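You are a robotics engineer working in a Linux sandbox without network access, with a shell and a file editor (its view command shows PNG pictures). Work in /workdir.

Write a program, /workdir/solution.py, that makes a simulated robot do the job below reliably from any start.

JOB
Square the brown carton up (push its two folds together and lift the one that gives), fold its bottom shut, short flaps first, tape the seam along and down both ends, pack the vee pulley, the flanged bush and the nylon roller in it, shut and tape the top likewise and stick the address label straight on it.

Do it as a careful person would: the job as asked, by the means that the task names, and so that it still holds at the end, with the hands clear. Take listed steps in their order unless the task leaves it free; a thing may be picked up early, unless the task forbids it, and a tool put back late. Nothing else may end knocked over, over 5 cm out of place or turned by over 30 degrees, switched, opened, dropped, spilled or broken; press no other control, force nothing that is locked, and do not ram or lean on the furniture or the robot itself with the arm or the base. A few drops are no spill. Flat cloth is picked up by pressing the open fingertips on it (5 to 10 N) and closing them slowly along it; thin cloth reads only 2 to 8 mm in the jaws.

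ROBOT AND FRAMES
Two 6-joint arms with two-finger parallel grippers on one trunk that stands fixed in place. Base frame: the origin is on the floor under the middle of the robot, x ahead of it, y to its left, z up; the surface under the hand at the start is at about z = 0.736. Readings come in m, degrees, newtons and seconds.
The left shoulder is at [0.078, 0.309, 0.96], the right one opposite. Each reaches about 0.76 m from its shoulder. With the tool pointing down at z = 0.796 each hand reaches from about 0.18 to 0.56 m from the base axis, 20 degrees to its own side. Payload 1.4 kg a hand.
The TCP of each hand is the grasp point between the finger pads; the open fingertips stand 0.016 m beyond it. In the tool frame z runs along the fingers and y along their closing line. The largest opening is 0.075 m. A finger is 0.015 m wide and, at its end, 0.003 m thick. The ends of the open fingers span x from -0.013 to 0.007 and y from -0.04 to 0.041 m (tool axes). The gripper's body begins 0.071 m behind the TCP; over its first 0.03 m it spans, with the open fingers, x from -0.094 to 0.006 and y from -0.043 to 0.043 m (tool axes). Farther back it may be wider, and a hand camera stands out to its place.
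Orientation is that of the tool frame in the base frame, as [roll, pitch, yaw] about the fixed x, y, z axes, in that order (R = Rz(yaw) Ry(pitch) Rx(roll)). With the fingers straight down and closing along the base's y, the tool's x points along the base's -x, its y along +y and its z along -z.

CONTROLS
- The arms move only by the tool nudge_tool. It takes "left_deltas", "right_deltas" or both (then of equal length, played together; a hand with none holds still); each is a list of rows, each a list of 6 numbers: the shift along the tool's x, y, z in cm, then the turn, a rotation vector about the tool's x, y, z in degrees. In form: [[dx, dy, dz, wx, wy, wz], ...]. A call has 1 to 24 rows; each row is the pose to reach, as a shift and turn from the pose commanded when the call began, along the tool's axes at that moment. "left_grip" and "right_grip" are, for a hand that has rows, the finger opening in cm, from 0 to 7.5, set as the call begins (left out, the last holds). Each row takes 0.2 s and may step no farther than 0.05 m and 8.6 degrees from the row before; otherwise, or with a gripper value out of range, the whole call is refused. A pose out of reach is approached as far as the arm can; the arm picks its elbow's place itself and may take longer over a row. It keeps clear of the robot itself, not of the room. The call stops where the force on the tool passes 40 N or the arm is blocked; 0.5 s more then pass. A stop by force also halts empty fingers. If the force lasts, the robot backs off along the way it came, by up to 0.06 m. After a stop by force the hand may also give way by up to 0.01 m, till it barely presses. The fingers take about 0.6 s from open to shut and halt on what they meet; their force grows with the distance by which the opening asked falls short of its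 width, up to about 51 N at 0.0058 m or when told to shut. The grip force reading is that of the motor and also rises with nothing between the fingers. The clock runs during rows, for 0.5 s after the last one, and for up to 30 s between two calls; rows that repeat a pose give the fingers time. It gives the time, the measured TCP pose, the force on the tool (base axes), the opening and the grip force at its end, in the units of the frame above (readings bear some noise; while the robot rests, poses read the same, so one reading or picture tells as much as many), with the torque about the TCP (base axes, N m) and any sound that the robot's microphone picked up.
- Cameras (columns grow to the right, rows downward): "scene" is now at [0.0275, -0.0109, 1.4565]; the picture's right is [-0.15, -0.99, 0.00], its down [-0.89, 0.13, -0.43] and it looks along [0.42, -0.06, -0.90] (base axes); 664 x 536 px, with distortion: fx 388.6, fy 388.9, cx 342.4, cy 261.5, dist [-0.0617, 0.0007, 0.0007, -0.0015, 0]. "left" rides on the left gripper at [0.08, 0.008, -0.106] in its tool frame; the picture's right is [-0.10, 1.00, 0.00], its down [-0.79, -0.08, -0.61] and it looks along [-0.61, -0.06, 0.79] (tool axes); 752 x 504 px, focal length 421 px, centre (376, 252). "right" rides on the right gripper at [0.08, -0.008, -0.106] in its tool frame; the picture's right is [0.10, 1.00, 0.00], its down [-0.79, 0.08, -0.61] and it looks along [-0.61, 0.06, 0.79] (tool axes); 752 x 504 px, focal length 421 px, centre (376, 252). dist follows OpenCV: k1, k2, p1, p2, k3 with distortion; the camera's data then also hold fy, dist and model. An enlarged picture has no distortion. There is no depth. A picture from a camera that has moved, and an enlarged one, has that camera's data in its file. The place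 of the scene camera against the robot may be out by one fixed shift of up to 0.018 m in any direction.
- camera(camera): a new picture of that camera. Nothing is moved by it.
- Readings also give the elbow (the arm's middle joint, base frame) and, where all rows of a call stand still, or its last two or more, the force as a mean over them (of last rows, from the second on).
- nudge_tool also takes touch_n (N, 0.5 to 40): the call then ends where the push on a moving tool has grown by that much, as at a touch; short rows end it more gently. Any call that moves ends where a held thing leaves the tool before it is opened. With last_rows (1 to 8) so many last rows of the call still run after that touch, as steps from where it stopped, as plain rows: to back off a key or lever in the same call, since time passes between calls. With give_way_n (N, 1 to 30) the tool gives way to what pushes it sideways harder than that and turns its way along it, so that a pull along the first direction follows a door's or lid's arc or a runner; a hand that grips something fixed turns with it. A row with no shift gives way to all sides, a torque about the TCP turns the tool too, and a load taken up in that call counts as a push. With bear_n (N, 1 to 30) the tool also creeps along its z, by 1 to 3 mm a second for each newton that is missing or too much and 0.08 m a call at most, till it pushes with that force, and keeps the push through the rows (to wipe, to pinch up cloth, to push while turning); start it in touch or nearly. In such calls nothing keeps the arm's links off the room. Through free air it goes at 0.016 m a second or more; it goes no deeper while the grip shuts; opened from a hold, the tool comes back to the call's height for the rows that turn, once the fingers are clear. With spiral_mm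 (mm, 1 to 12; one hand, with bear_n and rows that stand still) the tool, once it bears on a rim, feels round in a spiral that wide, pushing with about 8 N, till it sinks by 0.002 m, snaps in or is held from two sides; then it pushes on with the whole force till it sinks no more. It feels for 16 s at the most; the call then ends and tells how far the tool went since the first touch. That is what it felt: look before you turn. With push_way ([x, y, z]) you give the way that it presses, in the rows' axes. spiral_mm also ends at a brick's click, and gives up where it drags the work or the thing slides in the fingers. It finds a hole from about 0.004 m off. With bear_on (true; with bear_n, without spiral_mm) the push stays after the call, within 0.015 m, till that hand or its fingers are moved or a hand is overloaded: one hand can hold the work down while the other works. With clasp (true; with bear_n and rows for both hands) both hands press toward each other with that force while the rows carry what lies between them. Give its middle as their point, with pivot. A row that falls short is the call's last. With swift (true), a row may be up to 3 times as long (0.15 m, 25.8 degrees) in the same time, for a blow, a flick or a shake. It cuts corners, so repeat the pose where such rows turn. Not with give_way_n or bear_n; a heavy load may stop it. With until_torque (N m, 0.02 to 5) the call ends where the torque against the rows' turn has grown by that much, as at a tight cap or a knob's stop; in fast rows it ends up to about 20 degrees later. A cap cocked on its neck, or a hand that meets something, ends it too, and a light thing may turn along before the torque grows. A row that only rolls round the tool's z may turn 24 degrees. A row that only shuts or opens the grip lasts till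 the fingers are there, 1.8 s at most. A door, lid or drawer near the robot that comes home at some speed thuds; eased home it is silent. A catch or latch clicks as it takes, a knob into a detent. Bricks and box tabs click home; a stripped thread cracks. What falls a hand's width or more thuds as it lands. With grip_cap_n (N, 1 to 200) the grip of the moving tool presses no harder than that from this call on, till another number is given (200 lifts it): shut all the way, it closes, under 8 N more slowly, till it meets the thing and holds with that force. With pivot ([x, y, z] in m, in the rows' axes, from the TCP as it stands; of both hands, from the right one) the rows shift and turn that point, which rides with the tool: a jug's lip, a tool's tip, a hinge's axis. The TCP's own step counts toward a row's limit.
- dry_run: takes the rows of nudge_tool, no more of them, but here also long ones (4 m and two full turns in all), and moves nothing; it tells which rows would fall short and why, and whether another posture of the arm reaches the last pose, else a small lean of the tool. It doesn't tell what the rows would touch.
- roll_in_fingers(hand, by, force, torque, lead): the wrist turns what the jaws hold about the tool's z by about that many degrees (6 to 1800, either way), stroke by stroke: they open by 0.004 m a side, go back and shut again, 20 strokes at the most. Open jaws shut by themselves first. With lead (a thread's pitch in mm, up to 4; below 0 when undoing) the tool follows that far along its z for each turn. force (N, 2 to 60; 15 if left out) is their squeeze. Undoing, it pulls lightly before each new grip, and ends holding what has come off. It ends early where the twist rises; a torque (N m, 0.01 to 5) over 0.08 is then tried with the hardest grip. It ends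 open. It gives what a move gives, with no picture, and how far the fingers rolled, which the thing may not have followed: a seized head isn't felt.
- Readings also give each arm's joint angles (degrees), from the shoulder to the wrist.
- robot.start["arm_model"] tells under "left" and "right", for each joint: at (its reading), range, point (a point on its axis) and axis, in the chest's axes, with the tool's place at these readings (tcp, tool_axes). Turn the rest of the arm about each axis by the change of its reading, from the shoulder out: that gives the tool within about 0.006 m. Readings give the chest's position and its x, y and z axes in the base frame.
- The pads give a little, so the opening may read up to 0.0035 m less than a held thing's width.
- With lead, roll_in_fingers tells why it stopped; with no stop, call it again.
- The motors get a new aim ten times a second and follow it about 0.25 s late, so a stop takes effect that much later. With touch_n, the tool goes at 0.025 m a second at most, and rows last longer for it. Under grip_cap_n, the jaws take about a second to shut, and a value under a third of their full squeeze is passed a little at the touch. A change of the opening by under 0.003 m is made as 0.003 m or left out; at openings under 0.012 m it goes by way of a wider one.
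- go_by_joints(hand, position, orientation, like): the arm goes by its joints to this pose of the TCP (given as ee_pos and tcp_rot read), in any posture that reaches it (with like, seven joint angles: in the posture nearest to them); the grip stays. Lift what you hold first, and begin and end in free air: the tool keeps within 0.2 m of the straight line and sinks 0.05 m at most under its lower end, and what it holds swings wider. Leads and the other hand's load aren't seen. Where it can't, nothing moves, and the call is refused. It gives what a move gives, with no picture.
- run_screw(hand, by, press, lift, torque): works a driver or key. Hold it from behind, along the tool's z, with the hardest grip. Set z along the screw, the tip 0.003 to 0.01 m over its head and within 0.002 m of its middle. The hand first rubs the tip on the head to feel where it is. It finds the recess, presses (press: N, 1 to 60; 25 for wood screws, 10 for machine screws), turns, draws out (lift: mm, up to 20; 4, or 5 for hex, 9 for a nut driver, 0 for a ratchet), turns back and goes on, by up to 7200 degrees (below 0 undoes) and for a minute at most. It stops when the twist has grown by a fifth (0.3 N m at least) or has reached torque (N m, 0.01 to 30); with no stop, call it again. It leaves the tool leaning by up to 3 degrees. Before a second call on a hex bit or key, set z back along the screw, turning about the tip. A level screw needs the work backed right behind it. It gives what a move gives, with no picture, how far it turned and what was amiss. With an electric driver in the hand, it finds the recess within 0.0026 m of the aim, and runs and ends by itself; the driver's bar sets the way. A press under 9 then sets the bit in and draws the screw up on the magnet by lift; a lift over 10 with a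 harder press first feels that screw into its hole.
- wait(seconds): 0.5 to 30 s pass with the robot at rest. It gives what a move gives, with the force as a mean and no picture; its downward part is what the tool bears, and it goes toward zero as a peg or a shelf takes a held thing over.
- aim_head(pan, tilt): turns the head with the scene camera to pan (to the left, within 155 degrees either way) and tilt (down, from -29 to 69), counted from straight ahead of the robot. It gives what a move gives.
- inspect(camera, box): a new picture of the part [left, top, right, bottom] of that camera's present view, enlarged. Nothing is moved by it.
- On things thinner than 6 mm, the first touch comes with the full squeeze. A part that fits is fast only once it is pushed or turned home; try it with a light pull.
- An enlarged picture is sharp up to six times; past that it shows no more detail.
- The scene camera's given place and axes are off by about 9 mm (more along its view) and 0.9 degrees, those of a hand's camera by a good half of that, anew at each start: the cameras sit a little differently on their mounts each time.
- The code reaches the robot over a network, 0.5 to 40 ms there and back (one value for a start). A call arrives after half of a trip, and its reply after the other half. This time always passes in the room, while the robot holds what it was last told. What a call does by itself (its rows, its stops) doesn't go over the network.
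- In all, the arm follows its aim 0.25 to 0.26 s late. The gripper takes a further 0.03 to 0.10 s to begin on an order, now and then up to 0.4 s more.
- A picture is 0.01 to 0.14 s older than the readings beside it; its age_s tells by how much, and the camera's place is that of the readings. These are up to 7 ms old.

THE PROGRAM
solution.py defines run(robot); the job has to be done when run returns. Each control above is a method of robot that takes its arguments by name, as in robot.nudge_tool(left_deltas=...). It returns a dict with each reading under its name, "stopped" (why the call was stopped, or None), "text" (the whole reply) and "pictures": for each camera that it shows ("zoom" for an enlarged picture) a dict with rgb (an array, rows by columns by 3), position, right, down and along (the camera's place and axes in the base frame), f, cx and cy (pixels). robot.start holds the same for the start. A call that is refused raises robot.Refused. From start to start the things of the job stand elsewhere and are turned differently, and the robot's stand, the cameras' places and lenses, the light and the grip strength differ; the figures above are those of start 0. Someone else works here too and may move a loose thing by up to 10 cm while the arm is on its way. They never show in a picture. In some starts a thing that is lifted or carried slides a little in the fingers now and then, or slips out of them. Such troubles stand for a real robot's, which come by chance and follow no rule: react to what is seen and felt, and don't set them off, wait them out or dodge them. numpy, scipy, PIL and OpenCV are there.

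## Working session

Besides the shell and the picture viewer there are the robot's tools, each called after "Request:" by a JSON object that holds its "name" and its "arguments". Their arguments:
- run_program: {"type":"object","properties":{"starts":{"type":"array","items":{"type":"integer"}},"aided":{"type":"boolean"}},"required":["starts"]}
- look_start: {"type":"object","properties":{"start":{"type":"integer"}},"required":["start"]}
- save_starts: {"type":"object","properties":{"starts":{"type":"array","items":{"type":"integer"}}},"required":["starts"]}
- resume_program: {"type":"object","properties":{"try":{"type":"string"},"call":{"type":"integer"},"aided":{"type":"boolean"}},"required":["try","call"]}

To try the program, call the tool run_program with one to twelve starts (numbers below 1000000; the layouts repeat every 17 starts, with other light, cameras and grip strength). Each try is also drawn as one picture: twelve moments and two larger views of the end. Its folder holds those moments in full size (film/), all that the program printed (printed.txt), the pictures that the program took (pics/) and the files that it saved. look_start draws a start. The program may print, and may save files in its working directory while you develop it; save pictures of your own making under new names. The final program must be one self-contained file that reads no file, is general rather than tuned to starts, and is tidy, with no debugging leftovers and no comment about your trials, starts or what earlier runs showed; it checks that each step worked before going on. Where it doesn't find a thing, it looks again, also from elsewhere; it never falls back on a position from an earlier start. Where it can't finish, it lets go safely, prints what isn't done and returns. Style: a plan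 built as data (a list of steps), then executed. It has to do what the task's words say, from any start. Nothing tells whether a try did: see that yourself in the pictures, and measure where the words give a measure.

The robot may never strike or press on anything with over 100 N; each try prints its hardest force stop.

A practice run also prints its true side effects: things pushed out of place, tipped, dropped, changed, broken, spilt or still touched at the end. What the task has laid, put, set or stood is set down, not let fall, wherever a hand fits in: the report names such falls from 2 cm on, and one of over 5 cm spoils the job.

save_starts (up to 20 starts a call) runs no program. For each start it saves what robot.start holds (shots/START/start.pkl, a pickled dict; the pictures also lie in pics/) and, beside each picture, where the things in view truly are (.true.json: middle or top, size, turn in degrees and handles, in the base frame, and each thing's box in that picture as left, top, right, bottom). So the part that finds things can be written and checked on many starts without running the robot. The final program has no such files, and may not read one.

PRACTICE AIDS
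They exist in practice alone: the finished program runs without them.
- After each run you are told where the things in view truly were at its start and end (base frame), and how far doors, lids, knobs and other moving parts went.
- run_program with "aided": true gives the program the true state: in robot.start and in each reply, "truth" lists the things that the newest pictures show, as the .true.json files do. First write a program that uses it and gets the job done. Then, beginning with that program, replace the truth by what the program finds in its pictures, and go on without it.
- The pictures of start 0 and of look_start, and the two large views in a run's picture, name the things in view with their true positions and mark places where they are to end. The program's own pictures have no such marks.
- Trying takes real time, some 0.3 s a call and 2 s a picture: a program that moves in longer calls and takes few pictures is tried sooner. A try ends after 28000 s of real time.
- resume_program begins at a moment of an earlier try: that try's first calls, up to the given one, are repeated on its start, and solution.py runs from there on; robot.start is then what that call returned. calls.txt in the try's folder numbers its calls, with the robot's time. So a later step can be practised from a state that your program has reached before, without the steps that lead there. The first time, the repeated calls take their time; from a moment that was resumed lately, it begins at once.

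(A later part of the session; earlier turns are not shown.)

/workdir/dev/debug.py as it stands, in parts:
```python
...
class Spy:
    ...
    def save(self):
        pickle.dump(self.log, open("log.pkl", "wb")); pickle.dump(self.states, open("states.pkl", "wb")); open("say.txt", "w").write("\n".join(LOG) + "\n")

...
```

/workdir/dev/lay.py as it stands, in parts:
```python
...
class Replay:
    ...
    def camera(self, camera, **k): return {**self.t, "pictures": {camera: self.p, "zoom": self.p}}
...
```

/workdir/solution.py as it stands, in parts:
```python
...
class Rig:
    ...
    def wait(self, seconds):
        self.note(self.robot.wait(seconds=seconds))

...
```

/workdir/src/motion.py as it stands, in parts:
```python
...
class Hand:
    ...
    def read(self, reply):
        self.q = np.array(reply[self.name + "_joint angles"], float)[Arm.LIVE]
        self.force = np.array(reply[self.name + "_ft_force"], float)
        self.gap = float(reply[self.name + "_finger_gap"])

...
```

```bash
cd /workdir && ls runs/112_start2002 runs/112_start2002/pics | head -40; cat src/cam.py; python - <<'E'
from PIL import Image
import glob
ims=[]
for s in (2002,2008,2009,2004):
    f=sorted(glob.glob(f'runs/112_start{s}/pics/*scene.png'))[2]; print(f)
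    ims.append(Image.open(f).convert('RGB'))
W,H=ims[0].size
o=Image.new('RGB',(2*W,2*H))
for i,m in enumerate(ims): o.paste(m,(i%2*W,i//2*H))
o.save('my/a.png')
E
```

```text
runs/112_start2002:
calls.txt
film
film.png
pics
printed.txt
solution.py

runs/112_start2002/pics:
000_left.json
000_left.png
000_right.json
000_right.png
000_scene.json
000_scene.png
001_left.json
001_left.png
002_right.json
002_right.png
008_scene.json
008_scene.png
010_scene.json
010_scene.png
015_scene.json
015_scene.png
017_scene.json
017_scene.png
022_scene.json
022_scene.png
024_scene.json
024_scene.png
029_scene.json
029_scene.png
031_scene.json
031_scene.png
036_scene.json
036_scene.png
038_scene.json
038_scene.png
043_scene.json
# ---------------------------------------------------------------- pictures


class View:
    """A picture with its camera's data."""

    def __init__(self, picture):
        self.rgb = np.asarray(picture["rgb"])
        self.place = np.array(picture["position"], float)
        self.axes = Rot.from_matrix(np.column_stack([picture[key] for key in ("right", "down", "along")])).as_matrix()
        self.K = np.array([[picture["f"], 0, picture["cx"]], [0, picture.get("fy", picture["f"]), picture["cy"]], [0, 0, 1.0]])
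        self.dist = np.array(picture.get("dist", np.zeros(5)), float)

    def posed(self, place, axes):
        view = copy.copy(self)
        view.place, view.axes = place, axes
        return view

    def pixel(self, points):
        c = (np.asarray(points, float) - self.place) @ self.axes
        depth = np.maximum(c[..., 2], 0.002)
        x, y = c[..., 0] / depth, c[..., 1] / depth
        if self.dist.any():
            k1, k2, p1, p2, k3 = self.dist
            r2 = np.minimum(x * x + y * y, 3.0)
            k = 1 + r2 * (k1 + r2 * (k2 + r2 * k3)) + (r2 < 3) * 2 * (p1 * y + p2 * x)
            x, y = x * k + p2 * r2, y * k + p1 * r2
        return np.stack([self.K[0, 0] * x + self.K[0, 2], self.K[1, 1] * y + self.K[1, 2]], axis=-1)

    def ray(self, pixels):
        pixels = np.asarray(pixels, float)
        xy = cv2.undistortPoints(pixels.reshape(-1, 1, 2), self.K, self.dist).reshape(-1, 2)
        return (np.column_stack([xy, np.ones(len(xy))]) @ self.axes.T).reshape(pixels.shape[:-1] + (3,))

    def at_height(self, pixels, z):
        way = self.ray(pixels)
        return self.place + way * ((z - self.place[2]) / way[..., 2:])

    def sample(self, points, image=None):
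        """What the picture, or an image made from it, shows at a grid of points; zero outside it."""
        at = np.clip(self.pixel(points), -10, 1e4).astype(np.float32)
        return cv2.remap(self.rgb if image is None else image, at[..., 0], at[..., 1], cv2.INTER_LINEAR)

    def outline(self, hulls):
        """A mask of what these convex bodies cover."""
        mask = np.zeros(self.rgb.shape[:2], np.uint8)
        for hull in hulls:
            cv2.fillConvexPoly(mask, cv2.convexHull(np.round(16 * np.clip(self.pixel(hull), -3000, 3000)).astype(np.int32)), 1, shift=4)
        return mask

    def share(self, points):
        """The share of a convex body that lies within the picture."""
        whole = cv2.contourArea(cv2.convexHull(self.pixel(points).astype(np.float32)))
        return min(1, self.outline([points]).sum() / (whole + 1))

    def behind(self, balls):
        """A mask of what these balls hide."""
        hulls = []
        for centre, _, _, radius in balls:
            if (centre - self.place) @ self.axes[:, 2] > radius + 0.005:
                hulls.append(centre + radius * RING @ frame(centre - self.place, self.axes[:, 0]).T)
        return self.outline(hulls) > 0


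class Chart:
    """A level grid of points, to see pictures from above."""

    def __init__(self, height, step=0.00125, x=(0.95, 0.15), y=(0.4, -0.85)):
        self.step, self.corner = step, np.array([x[0], y[0], height])
        self.points = self.point(np.dstack(np.meshgrid(np.arange((y[0] - y[1]) / step), np.arange((x[0] - x[1]) / step))))

    def point(self, pixels):
        return self.corner - self.step * np.asarray(pixels, float) @ [EY, EX]

    def patches(self, mask):
        return [self.point(rim[:, 0]) for rim in rims(mask)]


def oblong(points):
    """Middle, heading, length and width of the least rectangle round level points."""
    middle, sides, angle = cv2.minAreaRect(1000 * points[:, :2].astype(np.float32))
    return np.r_[np.divide(middle, 1000), points[0, 2]], angle + 90 * (sides[0] < sides[1]), max(sides) / 1000, min(sides) / 1000


def blur(image, sigma):
    return cv2.GaussianBlur(image.astype(np.float32), (0, 0), sigma)


def grown(mask, pixels):
    """The mask widened by so many pixels, or narrowed if below zero."""
    disc = cv2.getStructuringElement(cv2.MORPH_ELLIPSE, (2 * abs(pixels) + 1,) * 2)
    return (cv2.dilate if pixels > 0 else cv2.erode)(mask.astype(np.uint8), disc) > 0


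def rims(mask):
    """The outlines of a mask's patches, the largest first."""
    return sorted(cv2.findContours(mask.astype(np.uint8), cv2.RETR_EXTERNAL, cv2.CHAIN_APPROX_NONE)[0], key=cv2.contourArea, reverse=True)


def solid(mask):
    """The mask with its slits and holes filled."""
    return cv2.drawContours(np.zeros(mask.shape, np.uint8), rims(grown(grown(mask, 4), -4)), -1, 1, cv2.FILLED) > 0


def roundness(light, radius):
    """For each pixel, the share of the circle round it that runs along an edge."""
    down, right = np.gradient(blur(light, 1))
    edges = (right + 1j * down) ** 2 / (right ** 2 + down ** 2 + 0.015 ** 2)
    return sum((np.roll(edges, (-round(radius * y), -round(radius * x)), (0, 1)) * (x - 1j * y) ** 2).real for x, y, _ in RING) / len(RING)


def tones(rgb, sigma=1.0):
    """Logarithms of brightness, of red against green and of green against blue."""
    red, green, blue = np.log(blur(rgb, sigma) + 4).transpose(2, 0, 1)
    return np.dstack([green, red - green, green - blue])


class Colours:
    """What each pixel of a picture looks like, judged against the tones of the table's wood. Shade is taken to be bluer by `cast`."""

    def __init__(self, rgb, wood, cast=0.0):
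        tone = tones(rgb) - wood
        self.light, red, yellow = (tone + np.clip(-tone[..., :1] / 0.4, 0, 1) * [0, cast, 1.5 * cast]).astype(np.float32).transpose(2, 0, 1)
        self.redness, self.warmth = red, red + yellow
        self.wood = (np.abs(self.light) < 0.7) & (np.abs(red) < 0.05) & (yellow > -0.05) & (yellow < 0.09)
        self.grey = self.warmth < -0.09
        self.red = red - yellow > 0.3
        self.brown = (red > 0.075) & (self.warmth > 0.16) & ~self.red
        self.orange = (self.warmth > 0.42) & ~self.red
        self.white = self.grey & (self.light > 0.1)
runs/112_start2002/pics/010_scene.png
runs/112_start2008/pics/010_scene.png
runs/112_start2009/pics/010_scene.png
runs/112_start2004/pics/010_scene.png
```

View /workdir/my/a.png

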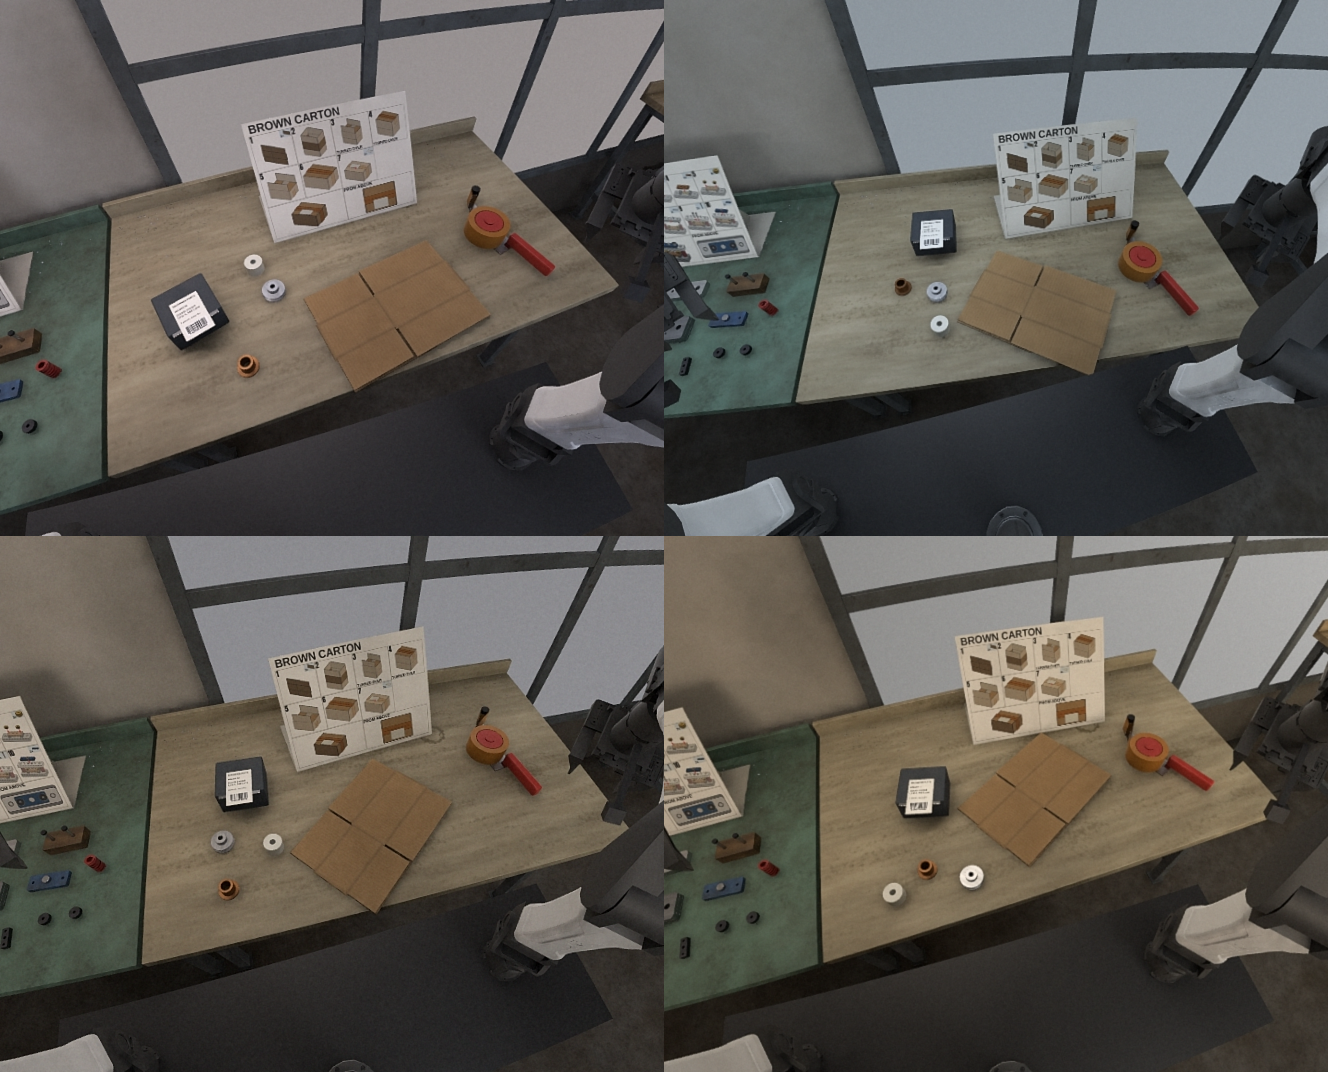

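```bash
cd /workdir && cat dev/t_see.py | head -60; cat dev/ed.py; cat > dev/t_leaf.py <<'E'
exec(open('/workdir/dev/lay.py').read())
def load(f):
    d=json.load(open(f[:-3]+'json')); d['rgb']=np.array(Image.open(f).convert('RGB')); return d
out=[]
for s in (2002,2008):
    d=load(f'/workdir/runs/112_start{s}/pics/010_scene.png'); print({k:v for k,v in d.items() if k!='rgb'})
E
python dev/t_leaf.py
```

```text
"""t_see.py GLOB : replay the first see_carton of each step; agreement and error about the run's median"""
exec(open('/workdir/dev/lay.py').read())
import re
Job.parked=lambda *a:False
for d in sorted(f for g in sys.argv[1:] for f in glob.glob(f'/workdir/runs/{g}')):
    r=d.split('/')[-1].replace('start','')
    L=open(d+'/say.txt').read().split('\n'); S=pickle.load(open(d+'/states.pkl','rb')); A=[];E=[];t=time.time()
    for k in (6,8,9,10,11,14,15,18,19,20,21,23):
        if k not in S: continue
        n=min(int(l.split()[0]) for l in L if 'see carton' in l and int(l.split()[0])>S[k][0])
        job=replay(state(r,k),r,n); LOUD=False; LOG.clear()
        try: job.see_carton(job.carton.moved([0.012,-0.01,4]))
        except Failed: pass
        l=[l for l in LOG if 'see carton' in l][0]; A.append([float(x) for x in re.search(r'a=(\S+) s=(\S+)',l).groups()])
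        l0=[x for x in L if x.startswith(f'{n} see carton')][0]
        def pose(l):
            c=re.search(r'\[([^\]]*)\] az=(\S+) nz=\S+ th=(\d+)',l); return np.array([1000*float(v) for v in c[1].split()[:2]]+[float(c[2]),float(c[3])])
        m=re.search(r'err \[([^\]]*)\] (\S+) th (\S+)',l0)
        if m: e=np.array([float(x) for x in m[1].split()[:2]]+[float(m[2]),float(m[3])]); E.append(np.r_[e+pose(l)-pose(l0),e])
    if not A: continue
    A,E=np.array(A),np.array(E); D=np.abs(E-np.median(E,axis=0)) if len(E) else np.zeros((1,1))
    print(r,'a,s min',A.min(0),'med',np.median(A,0).round(2),'dev max',D.max(0).round(1),f'{(time.time()-t)/len(A):.1f}s')
def rep(f, *pairs):
    p = f if "/" in f else f"/workdir/src/{f}.py"; s = open(p).read()
    for a, b in zip(pairs[::2], pairs[1::2]):
        assert s.count(a) == 1, (f, s.count(a), a)
        s = s.replace(a, b)
    open(p, "w").write(s)
def cut(f, start, end, new):
    p = f"/workdir/src/{f}.py"; s = open(p).read(); a = s.index(start); b = s.index(end, a) if end else len(s)
    open(p, "w").write(s[:a] + new + s[b:])
{'position': [0.0408, -0.0233, 1.4705], 'right': [-0.26, -0.9656, 0.0], 'down': [-0.7902, 0.2128, -0.5747], 'along': [0.5549, -0.1494, -0.8184], 'f': 358.3, 'cx': 342.4, 'cy': 261.5, 'fy': 358.6, 'dist': [-0.0617, 0.0007, 0.0007, -0.0015, 0], 'model': 'radial', 'age_s': 0.017}
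{'position': [0.0408, -0.0231, 1.4704], 'right': [-0.2573, -0.9663, 0.0], 'down': [-0.7915, 0.2108, -0.5736], 'along': [0.5543, -0.1476, -0.8191], 'f': 316.0, 'cx': 342.4, 'cy': 261.5, 'fy': 316.2, 'dist': [-0.0617, 0.0007, 0.0007, -0.0015, 0], 'model': 'radial', 'age_s': 0.041}
```

View /workdir/runs/112_start2004/film.png

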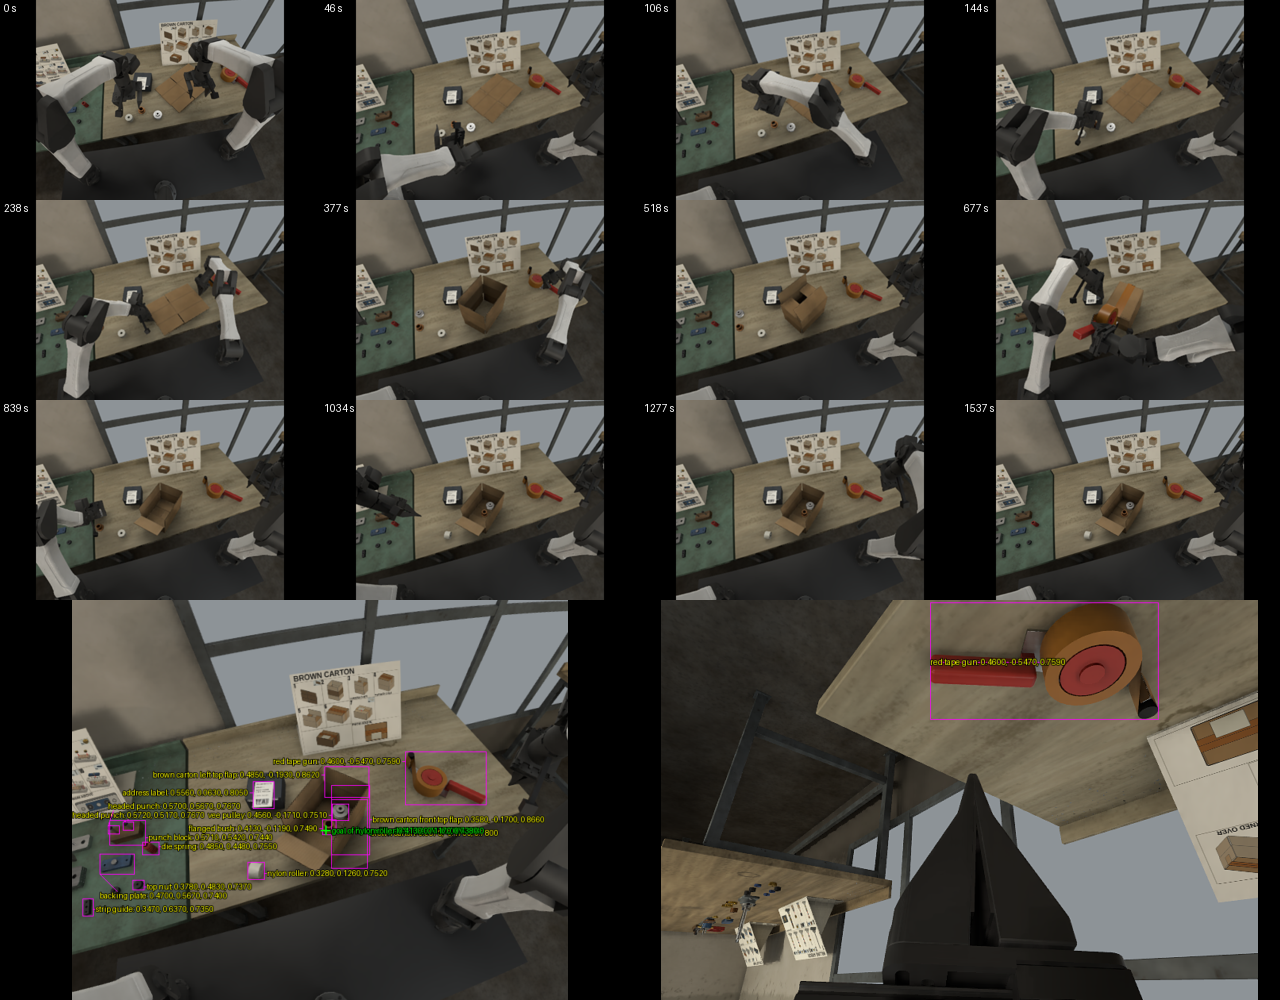

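```bash
cd /workdir && cat src/pack.py src/motion.py; awk '$0 ~ /./' runs/112_start2004/calls.txt | awk '{print}' | grep -nE " (9[0-9][0-9]|10[0-3][0-9])(\.[0-9]+)? ?s" | cut -c1-150 | sed -n '1,3p'; head -3 runs/112_start2004/calls.txt | cut -c1-200
```

```text
# ---------------------------------------------------------------- the parts


def part_goal(part, foot, facing, lean, back=0.0):
    """A hand round a part, facing that azimuth and leaning back by that many degrees."""
    tool = turn(UP, facing) @ frame([sin(lean), 0, -cos(lean)], -EX)
    return Goal(foot + part.hold * UP - back * tool[:, 2], oriented(tool, 0.8), [(EY, UP, 2.0)], local=Part.PADS)


def way_down(job, hand, name, foot, lean):
    """A way for the open hand down onto a part that stands there. The fingers, as they shut, keep well clear of the label."""
    def facing(aside):
        stages, slack = ((min(lean, 25), 0.09), (lean, 0.045), (lean, 0)), [25, 6, 6]
        goals = [part_goal(PARTS[name], foot, azimuth(foot - hand.arm.point[0]) + aside, *stage) for stage in stages]
        bare = job.room(*job.things, sunk=0.02) + [job.things["label"].sheet()]
        job.rig.plan(hand, goals, bare, gap=PARTS[name].width, within=slack, margin=0.015)
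        return job.rig.plan(hand, goals, job.room(name, sunk=0.006), gap=OPEN, tips=True, within=slack, margin=0.006)

    return first_that_works(facing, [(aside,) for aside in sorted(range(-140, 141, 20), key=abs)], f"the {name} is out of reach")


def ease_down(rig, hand, way):
    rig.follow({hand: way[:-1]}, step=0.015)
    rig.follow({hand: way[-1:]}, step=0.007)


def pick(job, hand, name, lean):
    rig, part = job.rig, job.things[name]
    way = way_down(job, hand, name, part.foot, lean)
    job.approach({hand: way}, OPEN)
    off = job.spot_part(name, part.foot, 0.03, hand).foot - part.foot
    if np.linalg.norm(off) > 0.015:
        raise Failed(f"the {name} has been moved")
    way = [hand.arm.beside(q, off / 2) for q in way]
    ease_down(rig, hand, way)
    rig.grip(hand, 0, grip_cap_n=40)
    say("gap", hand.gap)  #D
    if abs(hand.gap - part.width) > 0.005:
        raise Failed(f"the fingers missed the {name}")
    hand.carry(name, [(*Part.PADS, part.radius)])
    hand.lay_down = lambda: put(job, hand, way)
    rig.follow({hand: way[1::-1]}, step=0.02)


def put(job, hand, way):
    """Lower the part along the way, let it go and come back."""
    rig = job.rig
    job.approach({hand: way})
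    if hand.gap < 0.01:
        raise Failed(f"the {hand.holds} has slipped out")
    ease_down(rig, hand, way[1:])
    part_note(job, hand.holds)  #D
    rig.grip(hand, min(OPEN, hand.gap + 0.014))
    part_note(job, hand.holds)  #D
    hand.carry()
    rig.follow({hand: way[-2::-1]}, step=0.02)


def elbow_room(job, points):
    """How far points on the table lie outside the room that the work on the carton takes."""
    goal = job.upright
    room = [ball(goal.centre - 0.12 * UP, 0.23), ball(goal.centre - 0.12 * UP - 0.17 * goal.u, 0.14)]
    if job.carton.skew < 20:
        room += [box(c.centre, c.axes, [0.18, 0, 0.123], 0.06) for c in (dragged(job.carton, job.flat, share) for share in (0, 0.5, 1))]
    return Obstacles(room).gaps(points).min(axis=-1)


def free_spots(job, name):
    """Spots on the table where a part is out of the way and within the left hand's reach, the best first."""
    spots = Chart(job.table, 0.02, (0.6, 0.24), (0.3, 0)).points.reshape(-1, 3)
    others = Obstacles([b for key, thing in job.things.items() if key not in (name, "carton") for b in thing.boxes()])
    reach = np.linalg.norm((spots - job.rig.left.arm.point[0])[:, :2], axis=1)
    inset = np.array([job.inset(spot) for spot in spots])
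    clear = [others.gaps(spots + height * UP).min(axis=1) - 0.06 for height in (0.015, Label.HEIGHT)]
    merit = np.min([elbow_room(job, spots), *clear, 3 * (inset - 0.04), 0.5 - reach, reach - 0.25 - 0.12 * sin(PARTS[name].lean)], axis=0)
    return spots[np.argsort(-np.minimum(merit, 0.005) + 0.02 * inset)[:30]]


def put_aside(job, name):
    """Move a part to a free spot from which it is easily taken again or, if the hand reaches none, a little way into the open."""
    def at_spot(hand, lean, spot):
        way = way_down(job, hand, name, spot, lean)
        way_down(job, job.rig.left, name, spot, PARTS[name].lean)
        return hand, lean, spot, way

    def by_hand(hand, lean, spots):
        way_down(job, hand, name, job.things[name].foot, lean)
        return first_that_works(at_spot, [(hand, lean, spot) for spot in spots], "no free spot")

    nearby = job.things[name].foot + 0.05 * RING[::3]
    nearby = nearby[Obstacles(job.room(name, sunk=1)).gaps(nearby).min(axis=1) > 0.04]
    choices = [(hand, lean, spots) for spots in (free_spots(job, name), nearby) for hand in job.rig.hands for lean in (30, 45, 10, -32)]
    hand, lean, spot, way = first_that_works(by_hand, choices, f"the {name} is out of reach")
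    say("aside", name, hand.name, lean, spot)  #D
    pick(job, hand, name, lean)
    put(job, hand, way)
    job.things[name] = PARTS[name].placed(spot)
    job.park()
    job.see_part(name)


def make_room(job):
    """Move the parts out of the carton's way, the nearest first."""
    for name in sorted(PARTS, key=lambda name: np.linalg.norm(job.things[name].foot - job.rig.left.arm.point[0])):
        job.see_part(name)
        for _ in range(2):
            if elbow_room(job, job.things[name].foot) < -0.01:
                put_aside(job, name)


def packed(job, name):
    """Look for a part, and tell whether it stands in the carton."""
    along, across, _ = (job.see_part(name).foot - job.carton.centre) @ job.carton.axes
    return abs(along) < Carton.LONG / 2 and abs(across) < Carton.SHORT / 2


def pack(job, name, along):
    """Stand a part on the carton's floor, so far along the seam from the middle."""
    hand, carton, part = job.rig.left, carton_ready(job), PARTS[name]
    if not packed(job, name):
        try:
            way_down(job, hand, name, job.things[name].foot, part.lean)
        except Failed:
            put_aside(job, name)
        pick(job, hand, name, part.lean)
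        floor = carton.centre - (Carton.TALL / 2 - 0.005) * UP
        stages = [(along - 0.025, 0.2), (along - 0.02, 0.14), (along - 0.008, 0.08), (along, 0.04), (along, 0)]
        goals = [part_goal(part, floor + at * carton.u + height * UP, azimuth(carton.u), part.lean) for at, height in stages]
        put(job, hand, job.rig.plan(hand, goals, job.room("carton", sunk=0.02), gap=part.width))
        job.things[name] = part.placed(floor + along * carton.u)
        job.park()
        job.see_carton()
        if not packed(job, name):
            raise Failed(f"the {name} is not in the carton")
    del job.things[name]
# ---------------------------------------------------------------- moving

OPEN = 0.075
STAND = block([-0.2, -0.43, 0], [0.173, 0.43, 0.91])


class Failed(Exception):
    """A step did not work out."""


def legs(ways, first, last=None):
    """A part of each hand's way."""
    return {hand: way[first:last] for hand, way in ways.items()}


def first_that_works(attempt, choices, trouble):
    for choice in choices:
        try:
            return attempt(*choice)
        except Failed:
            continue
    raise Failed(trouble)


class Hand:
    """One arm's readings and what it was last told.

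    `stated` is the arm as the robot believes it to be, `arm` as the cameras show it to be.
    """

    def __init__(self, name, start):
        self.name = name
        self.side = 1 if name == "left" else -1
        self.arm = self.stated = Arm(start["arm_model"][name], np.array(start["chest position"]))
        self.read(start)
        self.aim, self.lead, self.opening = self.q, np.zeros(6), self.gap
        self.carry()

    def carry(self, name=None, load=(), weight=0.0, at=TCP):
        """Note what the hand holds: balls that cover it and where its weight acts, in the tool's axes."""
        self.holds, self.load, self.burden, self.lay_down = name, list(load), (weight * UP, at), None

    def read(self, reply):
        self.q = np.array(reply[self.name + "_joint angles"], float)[Arm.LIVE]
        self.force = np.array(reply[self.name + "_ft_force"], float)
        self.gap = float(reply[self.name + "_finger_gap"])

    def within(self, q):
        return np.clip(q, *(self.arm.range + [2.5, -2.5]).T)

    def rows(self, track):
        """Rows for nudge_tool that take the aim along the track; each joint is led on by what its friction holds it back."""
        start = last = self.stated.fk(self.aim + self.lead)
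        rows = []
        for q in track:
            wanted = np.clip(self.lead + q - self.aim, -Arm.FRICTION, Arm.FRICTION)
            for share in (1, 0.5, 0.25, 0):
                lead = self.lead + share * (wanted - self.lead)
                pose = self.stated.fk(q + lead)
                if np.all(np.array(apart(last, pose)) < [0.049, 8.4]):
                    break
            self.aim, self.lead, last = q, lead, pose
            rows.append(np.r_[100 * start[1].T @ (pose[0] - start[0]), np.degrees(rotvec(start[1].T @ pose[1]))].tolist())
        return rows

    def place(self, local=TIP):
        p, R = self.arm.fk(self.q)
        return p + R @ local

    def lags(self, limits=(0.035, 9)):
        return np.any(np.array(apart(self.arm.fk(self.pushing(self.q, *self.burden)), self.arm.fk(self.aim))) > limits)

    def pushing(self, q, force, local=TIP):
        """The aim at which the soft joints stand at q while the tool's point pushes with that force."""
        p, R, points, axes, _ = self.arm.chain(q)
        return q + np.degrees(cross(axes, p + R @ local - points) @ force / Arm.STIFFNESS)

    def balls(self, q=None, room=0.015):
        shape = self.arm.shape(self.opening, self.load)
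        centres = self.arm.cover(self.arm.chain(self.q if q is None else q), shape)
        return [ball(c, r + room) for c, r in zip(centres, shape[2])]


class Rig:
    """Both arms, moved by joint angles."""

    def __init__(self, robot):
        self.robot = robot
        self.left, self.right = self.hands = Hand("left", robot.start), Hand("right", robot.start)
        self.heard = ""

    def other(self, hand):
        return self.right if hand is self.left else self.left

    def note(self, reply):
        self.left.read(reply)
        self.right.read(reply)
        self.heard = str(reply.get("heard") or self.heard)
        return reply

    def wait(self, seconds):
        self.note(self.robot.wait(seconds=seconds))

    def play(self, tracks, grips=None, **options):
        """Send equally long lists of joint angles, one entry a row."""
        for first in range(0, len(next(iter(tracks.values()))), 24):
            args, told = dict(options), {hand: (hand.aim, hand.lead, hand.opening) for hand in tracks}
            for hand, track in tracks.items():
                args[hand.name + "_deltas"] = hand.rows(track[first:first + 24])
                if grips and hand in grips and first == 0:
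                    hand.opening = grips[hand]
                    args[hand.name + "_grip"] = 100 * grips[hand]
            try:
                reply = self.note(self.robot.nudge_tool(**args))
            except self.robot.Refused:
                for hand in tracks:
                    hand.aim, hand.lead, hand.opening = told[hand]
                raise
            short = [h for h in tracks if any(key.startswith(h.name + " hand out of reach") for key in reply)]
            for hand in self.hands if reply["stopped"] else short:
                self.settle(hand)
            slid = re.search(r"row (\d+).*left the tool", reply["stopped"] or "")
            if slid and not any(hand.holds for hand in tracks):
                return self.follow(legs(tracks, first + int(slid.group(1)) - 1), step=0.015)
            if slid:
                raise Failed("a thing has slipped out of the fingers")
            if reply["stopped"] or any(np.abs(args[hand.name + "_deltas"]).max() > 0.01 for hand in short):
                raise Failed("an arm was stopped" if reply["stopped"] else "an arm fell short")

    def settle(self, hand):
        """Make the arm's present pose its aim."""
        hand.aim, hand.lead = hand.within(hand.q), np.zeros(6)
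        p, R = hand.stated.fk(hand.aim)
        try:
            self.note(self.robot.go_by_joints(hand=hand.name, position=p.tolist(), like=np.insert(hand.aim, 2, 0).tolist(),
                                              orientation=Rot.from_matrix(R).as_euler("xyz", degrees=True).tolist()))
        except self.robot.Refused:
            pass

    def tracks(self, ways, step, swing):
        """Cut lists of joint angles into rows of at most so many metres and degrees; the hands keep in step."""
        legs = max(len(way) for way in ways.values())
        ways = {h: [h.aim] + [h.within(way[min(i, len(way) - 1)]) for i in range(legs)] for h, way in ways.items()}
        tracks = {h: [] for h in ways}
        for i in range(legs):
            n, excess = 1, 1.0
            while True:
                n = int(np.ceil(n * excess))
                part = {h: np.linspace(way[i], way[i + 1], n + 1) for h, way in ways.items()}
                poses = [[h.arm.fk(q) for q in qs] for h, qs in part.items()]
                excess = max(max(d / step, a / swing) for ps in poses for d, a in map(apart, ps, ps[1:]))
                if excess <= 1:
                    break
            for h in ways:
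                tracks[h] += list(part[h][1:])
        return tracks

    def follow(self, ways, step=0.03, swing=7.0, grips=None, rest=0, **options):
        """Go through lists of joint angles, then stand still for `rest` rows."""
        self.play({h: track + track[-1:] * rest for h, track in self.tracks(ways, step, swing).items()}, grips, **options)

    def grip(self, hand, gap, **options):
        self.play({hand: [hand.aim]}, {hand: gap}, **options)

    def plan(self, hand, goals, boxes, gap=None, seed=None, tips=False, within=180, **options):
        """Aims for the joints at which the hand meets the goals, within so many degrees, and pushes with their forces."""
        planner = Planner(hand.arm, hand.arm.shape(hand.opening if gap is None else gap, hand.load, tips), goals, boxes, **options)
        Q = planner.solve(seed)[0]
        miss, depth, askew = planner.faults(Q)
        plan_note(hand, planner, Q, miss.max(), depth.max())  #D
        if miss.max() > 0.008 or depth.max() > 0.003 or np.any(askew > within):
            raise Failed(f"the {hand.name} hand has no room or no reach")
        return np.array([hand.pushing(q, goal.force, goal.local) + hand.pushing(q, *hand.burden) - q for q, goal in zip(Q, goals)])

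    def shifted(self, hand, *shifts):
        """Joint angles that take the hand from where it is by these shifts, keeping its attitude as far as it can."""
        p, R = hand.arm.fk(hand.q)
        goals = [Goal(p + shift, oriented(R, 0.5), local=TCP, weight=1.0) for shift in shifts]
        return [hand.pushing(q, *hand.burden) for q in Planner(hand.arm, hand.arm.shape(0), goals, [STAND]).solve(hand.q)[0]]

    def routes(self, targets, boxes, gaps):
        """Ways for the hands to go one after the other, in the order given."""
        at, ways = {h: h.q for h in (self.left, self.right)}, {}
        for hand, q in targets.items():
            other = self.other(hand)
            shape = hand.arm.shape(gaps.get(hand, hand.opening), hand.load)
            routers = (Router(hand.arm, shape, boxes + other.balls(at[other], 0.01), hand.q, q, margin) for margin in (0.03, 0.012))
            ways[hand] = next(filter(None, map(Router.solve, routers)), None)
            if ways[hand] is None:
                return None
            at[hand] = q
        return ways

    def travel(self, targets, boxes, grips=None):
        """Take the hands through free air to the given joint angles; fingers shut on setting off and open on arriving."""
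        closing = {h: gap for h, gap in (grips or {}).items() if gap < h.opening}
        opening = {h: gap for h, gap in (grips or {}).items() if gap > h.opening}
        ways = self.routes(targets, boxes, closing)
        if ways is None and len(targets) > 1:
            ways = self.routes(dict(reversed(targets.items())), boxes, closing)
        if ways is None:
            raise Failed("no free way for the arm")
        turns = [ways]
        if len(ways) > 1 and min(self.between(*qs) for qs in zip(*map(self.tracks(ways, 0.03, 8).get, (self.left, self.right)))) < 0.04:
            turns = [{hand: way} for hand, way in ways.items()]
        for moving in turns:
            self.follow(moving, step=0.04, swing=7.0, grips=closing)
        if any(hand.lags() for hand in targets):
            self.wait(1)
        for hand in filter(Hand.lags, targets):
            self.settle(hand)
            raise Failed("an arm has not arrived")
        if opening:
            self.play({h: [h.aim] for h in opening}, opening)

    def between(self, left, right):
        """The room between the two arms at these postures."""
        centres, radii = (np.array(part) for part in list(zip(*self.right.balls(right, 0)))[::3])
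        return (Obstacles(self.left.balls(left, 0)).gaps(centres).min(axis=1) - radii).min()
462:462 900.1 s wait
463:463 900.1 s inspect
464:464 902.7 s nudge_tool
1 0.0 s camera
2 0.1 s camera
3 2.6 s nudge_tool
```

```bash
cd /workdir && sed -n '470,545p' runs/112_start2004/calls.txt | awk '{printf "%s:%s:%s  ", $1,$2,substr($4,1,7)}'; echo; ls runs/112_start2004/pics | grep png | awk -F_ '$1>=470 && $1<=560' | tr '\n' ' '; cat dev/tile.py
```

```text
470:911.2:nudge_t  471:912.0:nudge_t  472:912.9:nudge_t  473:915.4:nudge_t  474:917.7:nudge_t  475:918.7:wait  476:919.4:go_by_j  477:920.2:go_by_j  478:921.2:wait  479:921.2:inspect  480:926.7:nudge_t  481:929.2:nudge_t  482:931.3:nudge_t  483:934.0:nudge_t  484:938.8:nudge_t  485:939.8:wait  486:940.8:wait  487:940.8:inspect  488:942.7:wait  489:942.7:inspect  490:943.7:wait  491:943.8:inspect  492:944.9:wait  493:944.9:inspect  494:947.5:nudge_t  495:948.5:wait  496:948.5:camera  497:949.6:wait  498:949.6:camera  499:950.7:wait  500:950.7:camera  501:953.3:nudge_t  502:954.3:wait  503:959.7:nudge_t  504:960.4:nudge_t  505:961.4:wait  506:961.4:camera  507:962.4:wait  508:962.4:camera  509:963.5:wait  510:963.5:camera  511:969.0:nudge_t  512:969.7:nudge_t  513:970.7:wait  514:973.8:nudge_t  515:974.9:wait  516:974.9:camera  517:975.9:wait  518:975.9:camera  519:977.0:wait  520:977.0:camera  521:980.2:nudge_t  522:981.3:wait  523:985.2:nudge_t  524:986.2:wait  525:986.2:camera  526:987.2:wait  527:987.2:camera  528:988.4:wait  529:988.4:camera  530:992.4:nudge_t  531:993.4:wait  532:997.4:nudge_t  533:998.4:wait  534:998.5:camera  535:999.5:wait  536:999.5:camera  537:1000.6:wait  538:1000.6:camera  539:1004.7:nudge_t  540:1005.7:wait  541:1011.0:nudge_t  542:1012.5:nudge_t  543:1013.5:wait  544:1013.5:camera  545:1014.6:wait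  
483_zoom.png 485_zoom.png 487_zoom.png 489_zoom.png 493_left.png 507_zoom.png 509_zoom.png 511_zoom.png 513_zoom.png 517_left.png 529_zoom.png 538_zoom.png 540_zoom.png 542_zoom.png 544_zoom.png 547_left.png 549_left.png 551_left.png 557_left.png 559_left.png #!/usr/bin/env python3
"""tile.py RUN[_START] cols scale [f] [call numbers or a-b ...] -> my/a.png ; f = fit pictures"""
import sys,glob,os
from PIL import Image,ImageDraw
os.path.exists("/workdir/my/a.png") and os.remove("/workdir/my/a.png")
n,_,st=sys.argv[1].partition('_')
n=max(int(x.split('_')[0]) for x in os.listdir('/workdir/runs')) if n=='last' else int(n)
run=sorted(glob.glob(f'/workdir/runs/{n:03d}_start{st or "*"}'))[0]
cols=int(sys.argv[2]);sc=float(sys.argv[3]); args=[a for a in sys.argv[4:] if a!='f']
num=lambda f:int(os.path.basename(f)[1:5])
fs={num(f):f for f in glob.glob(run+'/p[0-9]*.png')}
if 'f' in sys.argv: fs.update({num(f):f for f in glob.glob(run+'/p[0-9]*fit0.jpg')})
sel=[fs[k] for a in args or ['0-9999'] for k in sorted(fs) if int(a.split('-')[0])<=k<=int(a.split('-')[-1])]
ims=[Image.open(f) for f in sel]
w=int(max(i.size[0] for i in ims)*sc);h=int(max(i.size[1] for i in ims)*sc)
W=Image.new('RGB',(w*min(cols,len(ims)),h*((len(ims)+cols-1)//cols)))
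for j,(f,im) in enumerate(zip(sel,ims)):
    im=im.resize((int(im.size[0]*sc),int(im.size[1]*sc)),Image.LANCZOS)
    d=ImageDraw.Draw(im);d.rectangle([0,0,62,12],fill='black');d.text((1,0),os.path.basename(f)[:-4],fill='yellow')
    W.paste(im,((j%cols)*w,(j//cols)*h))
W.save('/workdir/my/a.png');print(run,len(sel),W.size)
```

```bash
cd /workdir && cat > dev/pt.py <<'E'
"""pt.py RUN_START cols scale names... -> my/a.png from a final run's pics/"""
import sys,glob
from PIL import Image,ImageDraw
n,_,st=sys.argv[1].partition('_'); run=sorted(glob.glob(f'/workdir/runs/{int(n):03d}_start{st}'))[0]
cols=int(sys.argv[2]);sc=float(sys.argv[3]); sel=[glob.glob(f'{run}/pics/{int(a):03d}_*.png')[0] for a in sys.argv[4:]]
ims=[Image.open(f).convert('RGB') for f in sel]
w=int(max(i.size[0] for i in ims)*sc);h=int(max(i.size[1] for i in ims)*sc)
W=Image.new('RGB',(w*min(cols,len(ims)),h*((len(ims)+cols-1)//cols)))
for j,(f,im) in enumerate(zip(sel,ims)):
    im=im.resize((int(im.size[0]*sc),int(im.size[1]*sc)),Image.LANCZOS)
    d=ImageDraw.Draw(im);d.rectangle([0,0,62,12],fill='black');d.text((1,0),f.split('/')[-1][:-4],fill='yellow')
    W.paste(im,((j%cols)*w,(j//cols)*h))
W.save('/workdir/my/a.png')
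E
python dev/pt.py 112_2004 2 0.85 513 517 529 538; sed -n '458,470p' runs/112_start2004/calls.txt | awk '{printf "%s:%s:%s  ", $1,$2,substr($4,1,7)}'
```

```text
458:897.4:wait  459:897.4:inspect  460:898.4:wait  461:898.4:inspect  462:900.1:wait  463:900.1:inspect  464:902.7:nudge_t  465:903.6:nudge_t  466:904.6:wait  467:904.6:camera  468:906.2:nudge_t  469:908.1:nudge_t  470:911.2:nudge_t  
```

View /workdir/my/a.png

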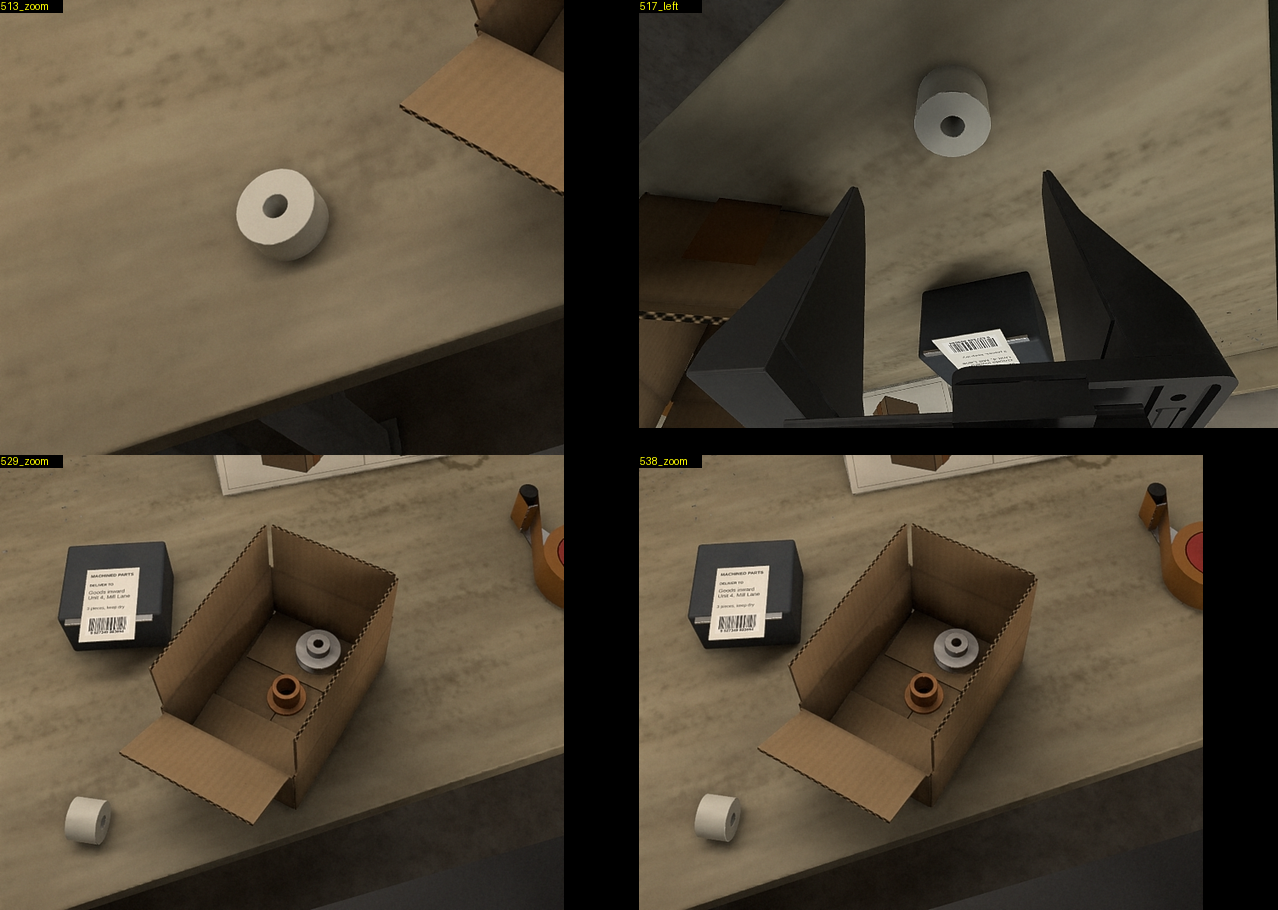

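```bash
cd /workdir && cat > dev/peek.py <<'E'
def run(robot):
    for cam in ("left", "scene"):
        r = robot.camera(camera=cam)
        print(cam, [(t["name"], t.get("centre"), t.get("tilt")) for t in r.get("truth", []) if "roller" in t["name"]])
    r = robot.wait(seconds=0.5)
    print(r["left_ee_pos"], r["left_finger_gap"], r["left_ft_force"])
E
cp dev/peek.py solution.py
```

```text
(no output)
```

Request:
{"name": "resume_program", "arguments": {"try": "112_start2004", "call": 468, "aided": true}}

```text
start 2004: the program ran to its end; ended at 907 s after 3 calls; force stops 0; side effects: none; picture: runs/113_start2004/film.png
truly, at the start (base frame, m): brown carton middle [0.494, -0.17, 0.732], turned -57.0 degrees; vee pulley middle [0.344, -0.015, 0.744], turned 47.0 degrees; brown carton inside top [0.459, -0.193, 0.808], turned -57.0 degrees; flanged bush middle [0.392, 0.083, 0.745], turned 37.0 degrees; nylon roller middle [0.347, 0.16, 0.746], turned 145.0 degrees; address label middle [0.556, 0.063, 0.805], turned -102.0 degrees; brown carton left bottom flap middle [0.409, -0.189, 0.738], turned to 0.0 degrees (shut 90.0, open 0.0); brown carton front bottom flap middle [0.422, -0.217, 0.732], turned to 0.0 degrees (shut 90.0, open 0.0); brown carton left wall middle [0.478, -0.145, 0.738], turned to 2.0 degrees (shut 90.0, open 0.0); brown carton back bottom flap middle [0.504, -0.343, 0.741], turned to 0.0 degrees (shut 90.0, open 0.0); brown carton left top flap middle [0.547, -0.1, 0.738], turned to 0.0 degrees (shut 90.0, open 0.0); label feeder middle [0.588, 0.056, 0.767], turned -102.0 degrees; brown carton back wall middle [0.576, -0.296, 0.741], turned to 178.0 degrees (shut 90.0, open 0.0); brown carton front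 top flap middle [0.567, -0.123, 0.732], turned to 0.0 degrees (shut 90.0, open 0.0); brown carton back top flap middle [0.648, -0.249, 0.741], turned to 0.0 degrees (shut 90.0, open 0.0); die spring middle [0.485, 0.448, 0.755], turned -87.0 degrees
truly, at the end (base frame, m): brown carton middle [0.362, -0.162, 0.78], turned 134.0 degrees; vee pulley middle [0.461, -0.161, 0.751], turned 47.0 degrees; brown carton inside top [0.417, -0.108, 0.738], turned 134.0 degrees; flanged bush middle [0.417, -0.11, 0.749], turned 26.0 degrees; nylon roller middle [0.323, 0.11, 0.746], turned 145.0 degrees; address label middle [0.556, 0.063, 0.805], turned -102.0 degrees; brown carton right top flap middle [0.316, -0.006, 0.843], turned to -60.5 degrees (shut 90.0, open 0.0); brown carton right wall middle [0.34, -0.029, 0.78], turned to 87.5 degrees (shut 90.0, open 0.0); brown carton right bottom flap middle [0.368, -0.055, 0.736], turned to 90.7 degrees (shut 90.0, open 0.0); brown carton back wall middle [0.468, -0.05, 0.78], turned to 92.5 degrees (shut 90.0, open 0.0); brown carton back top flap middle [0.468, -0.05, 0.866], turned to 0.1 degrees (shut 90.0, open 0.0); brown carton back bottom flap middle [0.44, -0.077, 0.732], turned to 90.3 degrees (shut 90.0, open 0.0); label feeder middle [0.588, 0.056, 0.767], turned -102.0 degrees; brown carton front bottom flap middle [0.389, -0.135, 0.732], turned to 90.3 degrees (shut 90.0, open 0.0); top nut middle [0.378, 0.483, 0.737], turned 93.0 degrees; brown carton front top flap middle [0.362, -0.161, 0.866], turned to 0.4 degrees (shut 90.0, open 0.0)
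truly, parts that move: brown carton left bottom flap turns from 90 (shut) to 0 (open) degrees: 0 at the start, -4.3 to 157.8 on the way, 90 at the end; brown carton front bottom flap turns from 90 (shut) to 0 (open) degrees: 0 at the start, -0.1 to 90.5 on the way, 90.3 at the end; brown carton left wall turns from 90 (shut) to 0 (open) degrees: 2 at the start, 2 to 135 on the way, 87.5 at the end; brown carton back bottom flap turns from 90 (shut) to 0 (open) degrees: 0 at the start, -18.7 to 90.4 on the way, 90.3 at the end; brown carton left top flap turns from 90 (shut) to 0 (open) degrees: 0 at the start, -0.9 to 0 on the way, -0.5 at the end; brown carton back wall turns from 90 (shut) to 0 (open) degrees: 178 at the start, 45 to 178 on the way, 92.5 at the end; brown carton front top flap turns from 90 (shut) to 0 (open) degrees: 0 at the start, -0.7 to 3.6 on the way, 0.4 at the end; brown carton back top flap turns from 90 (shut) to 0 (open) degrees: 0 at the start, -1.3 to 3.6 on the way, 0.1 at the end
left [('nylon roller', [0.323, 0.11, 0.746], 0)]
scene [('nylon roller', [0.323, 0.11, 0.746], 0)]
[0.3334, 0.1575, 0.8058] 0.0746 [-0.4, 0.0, 0.8]
```

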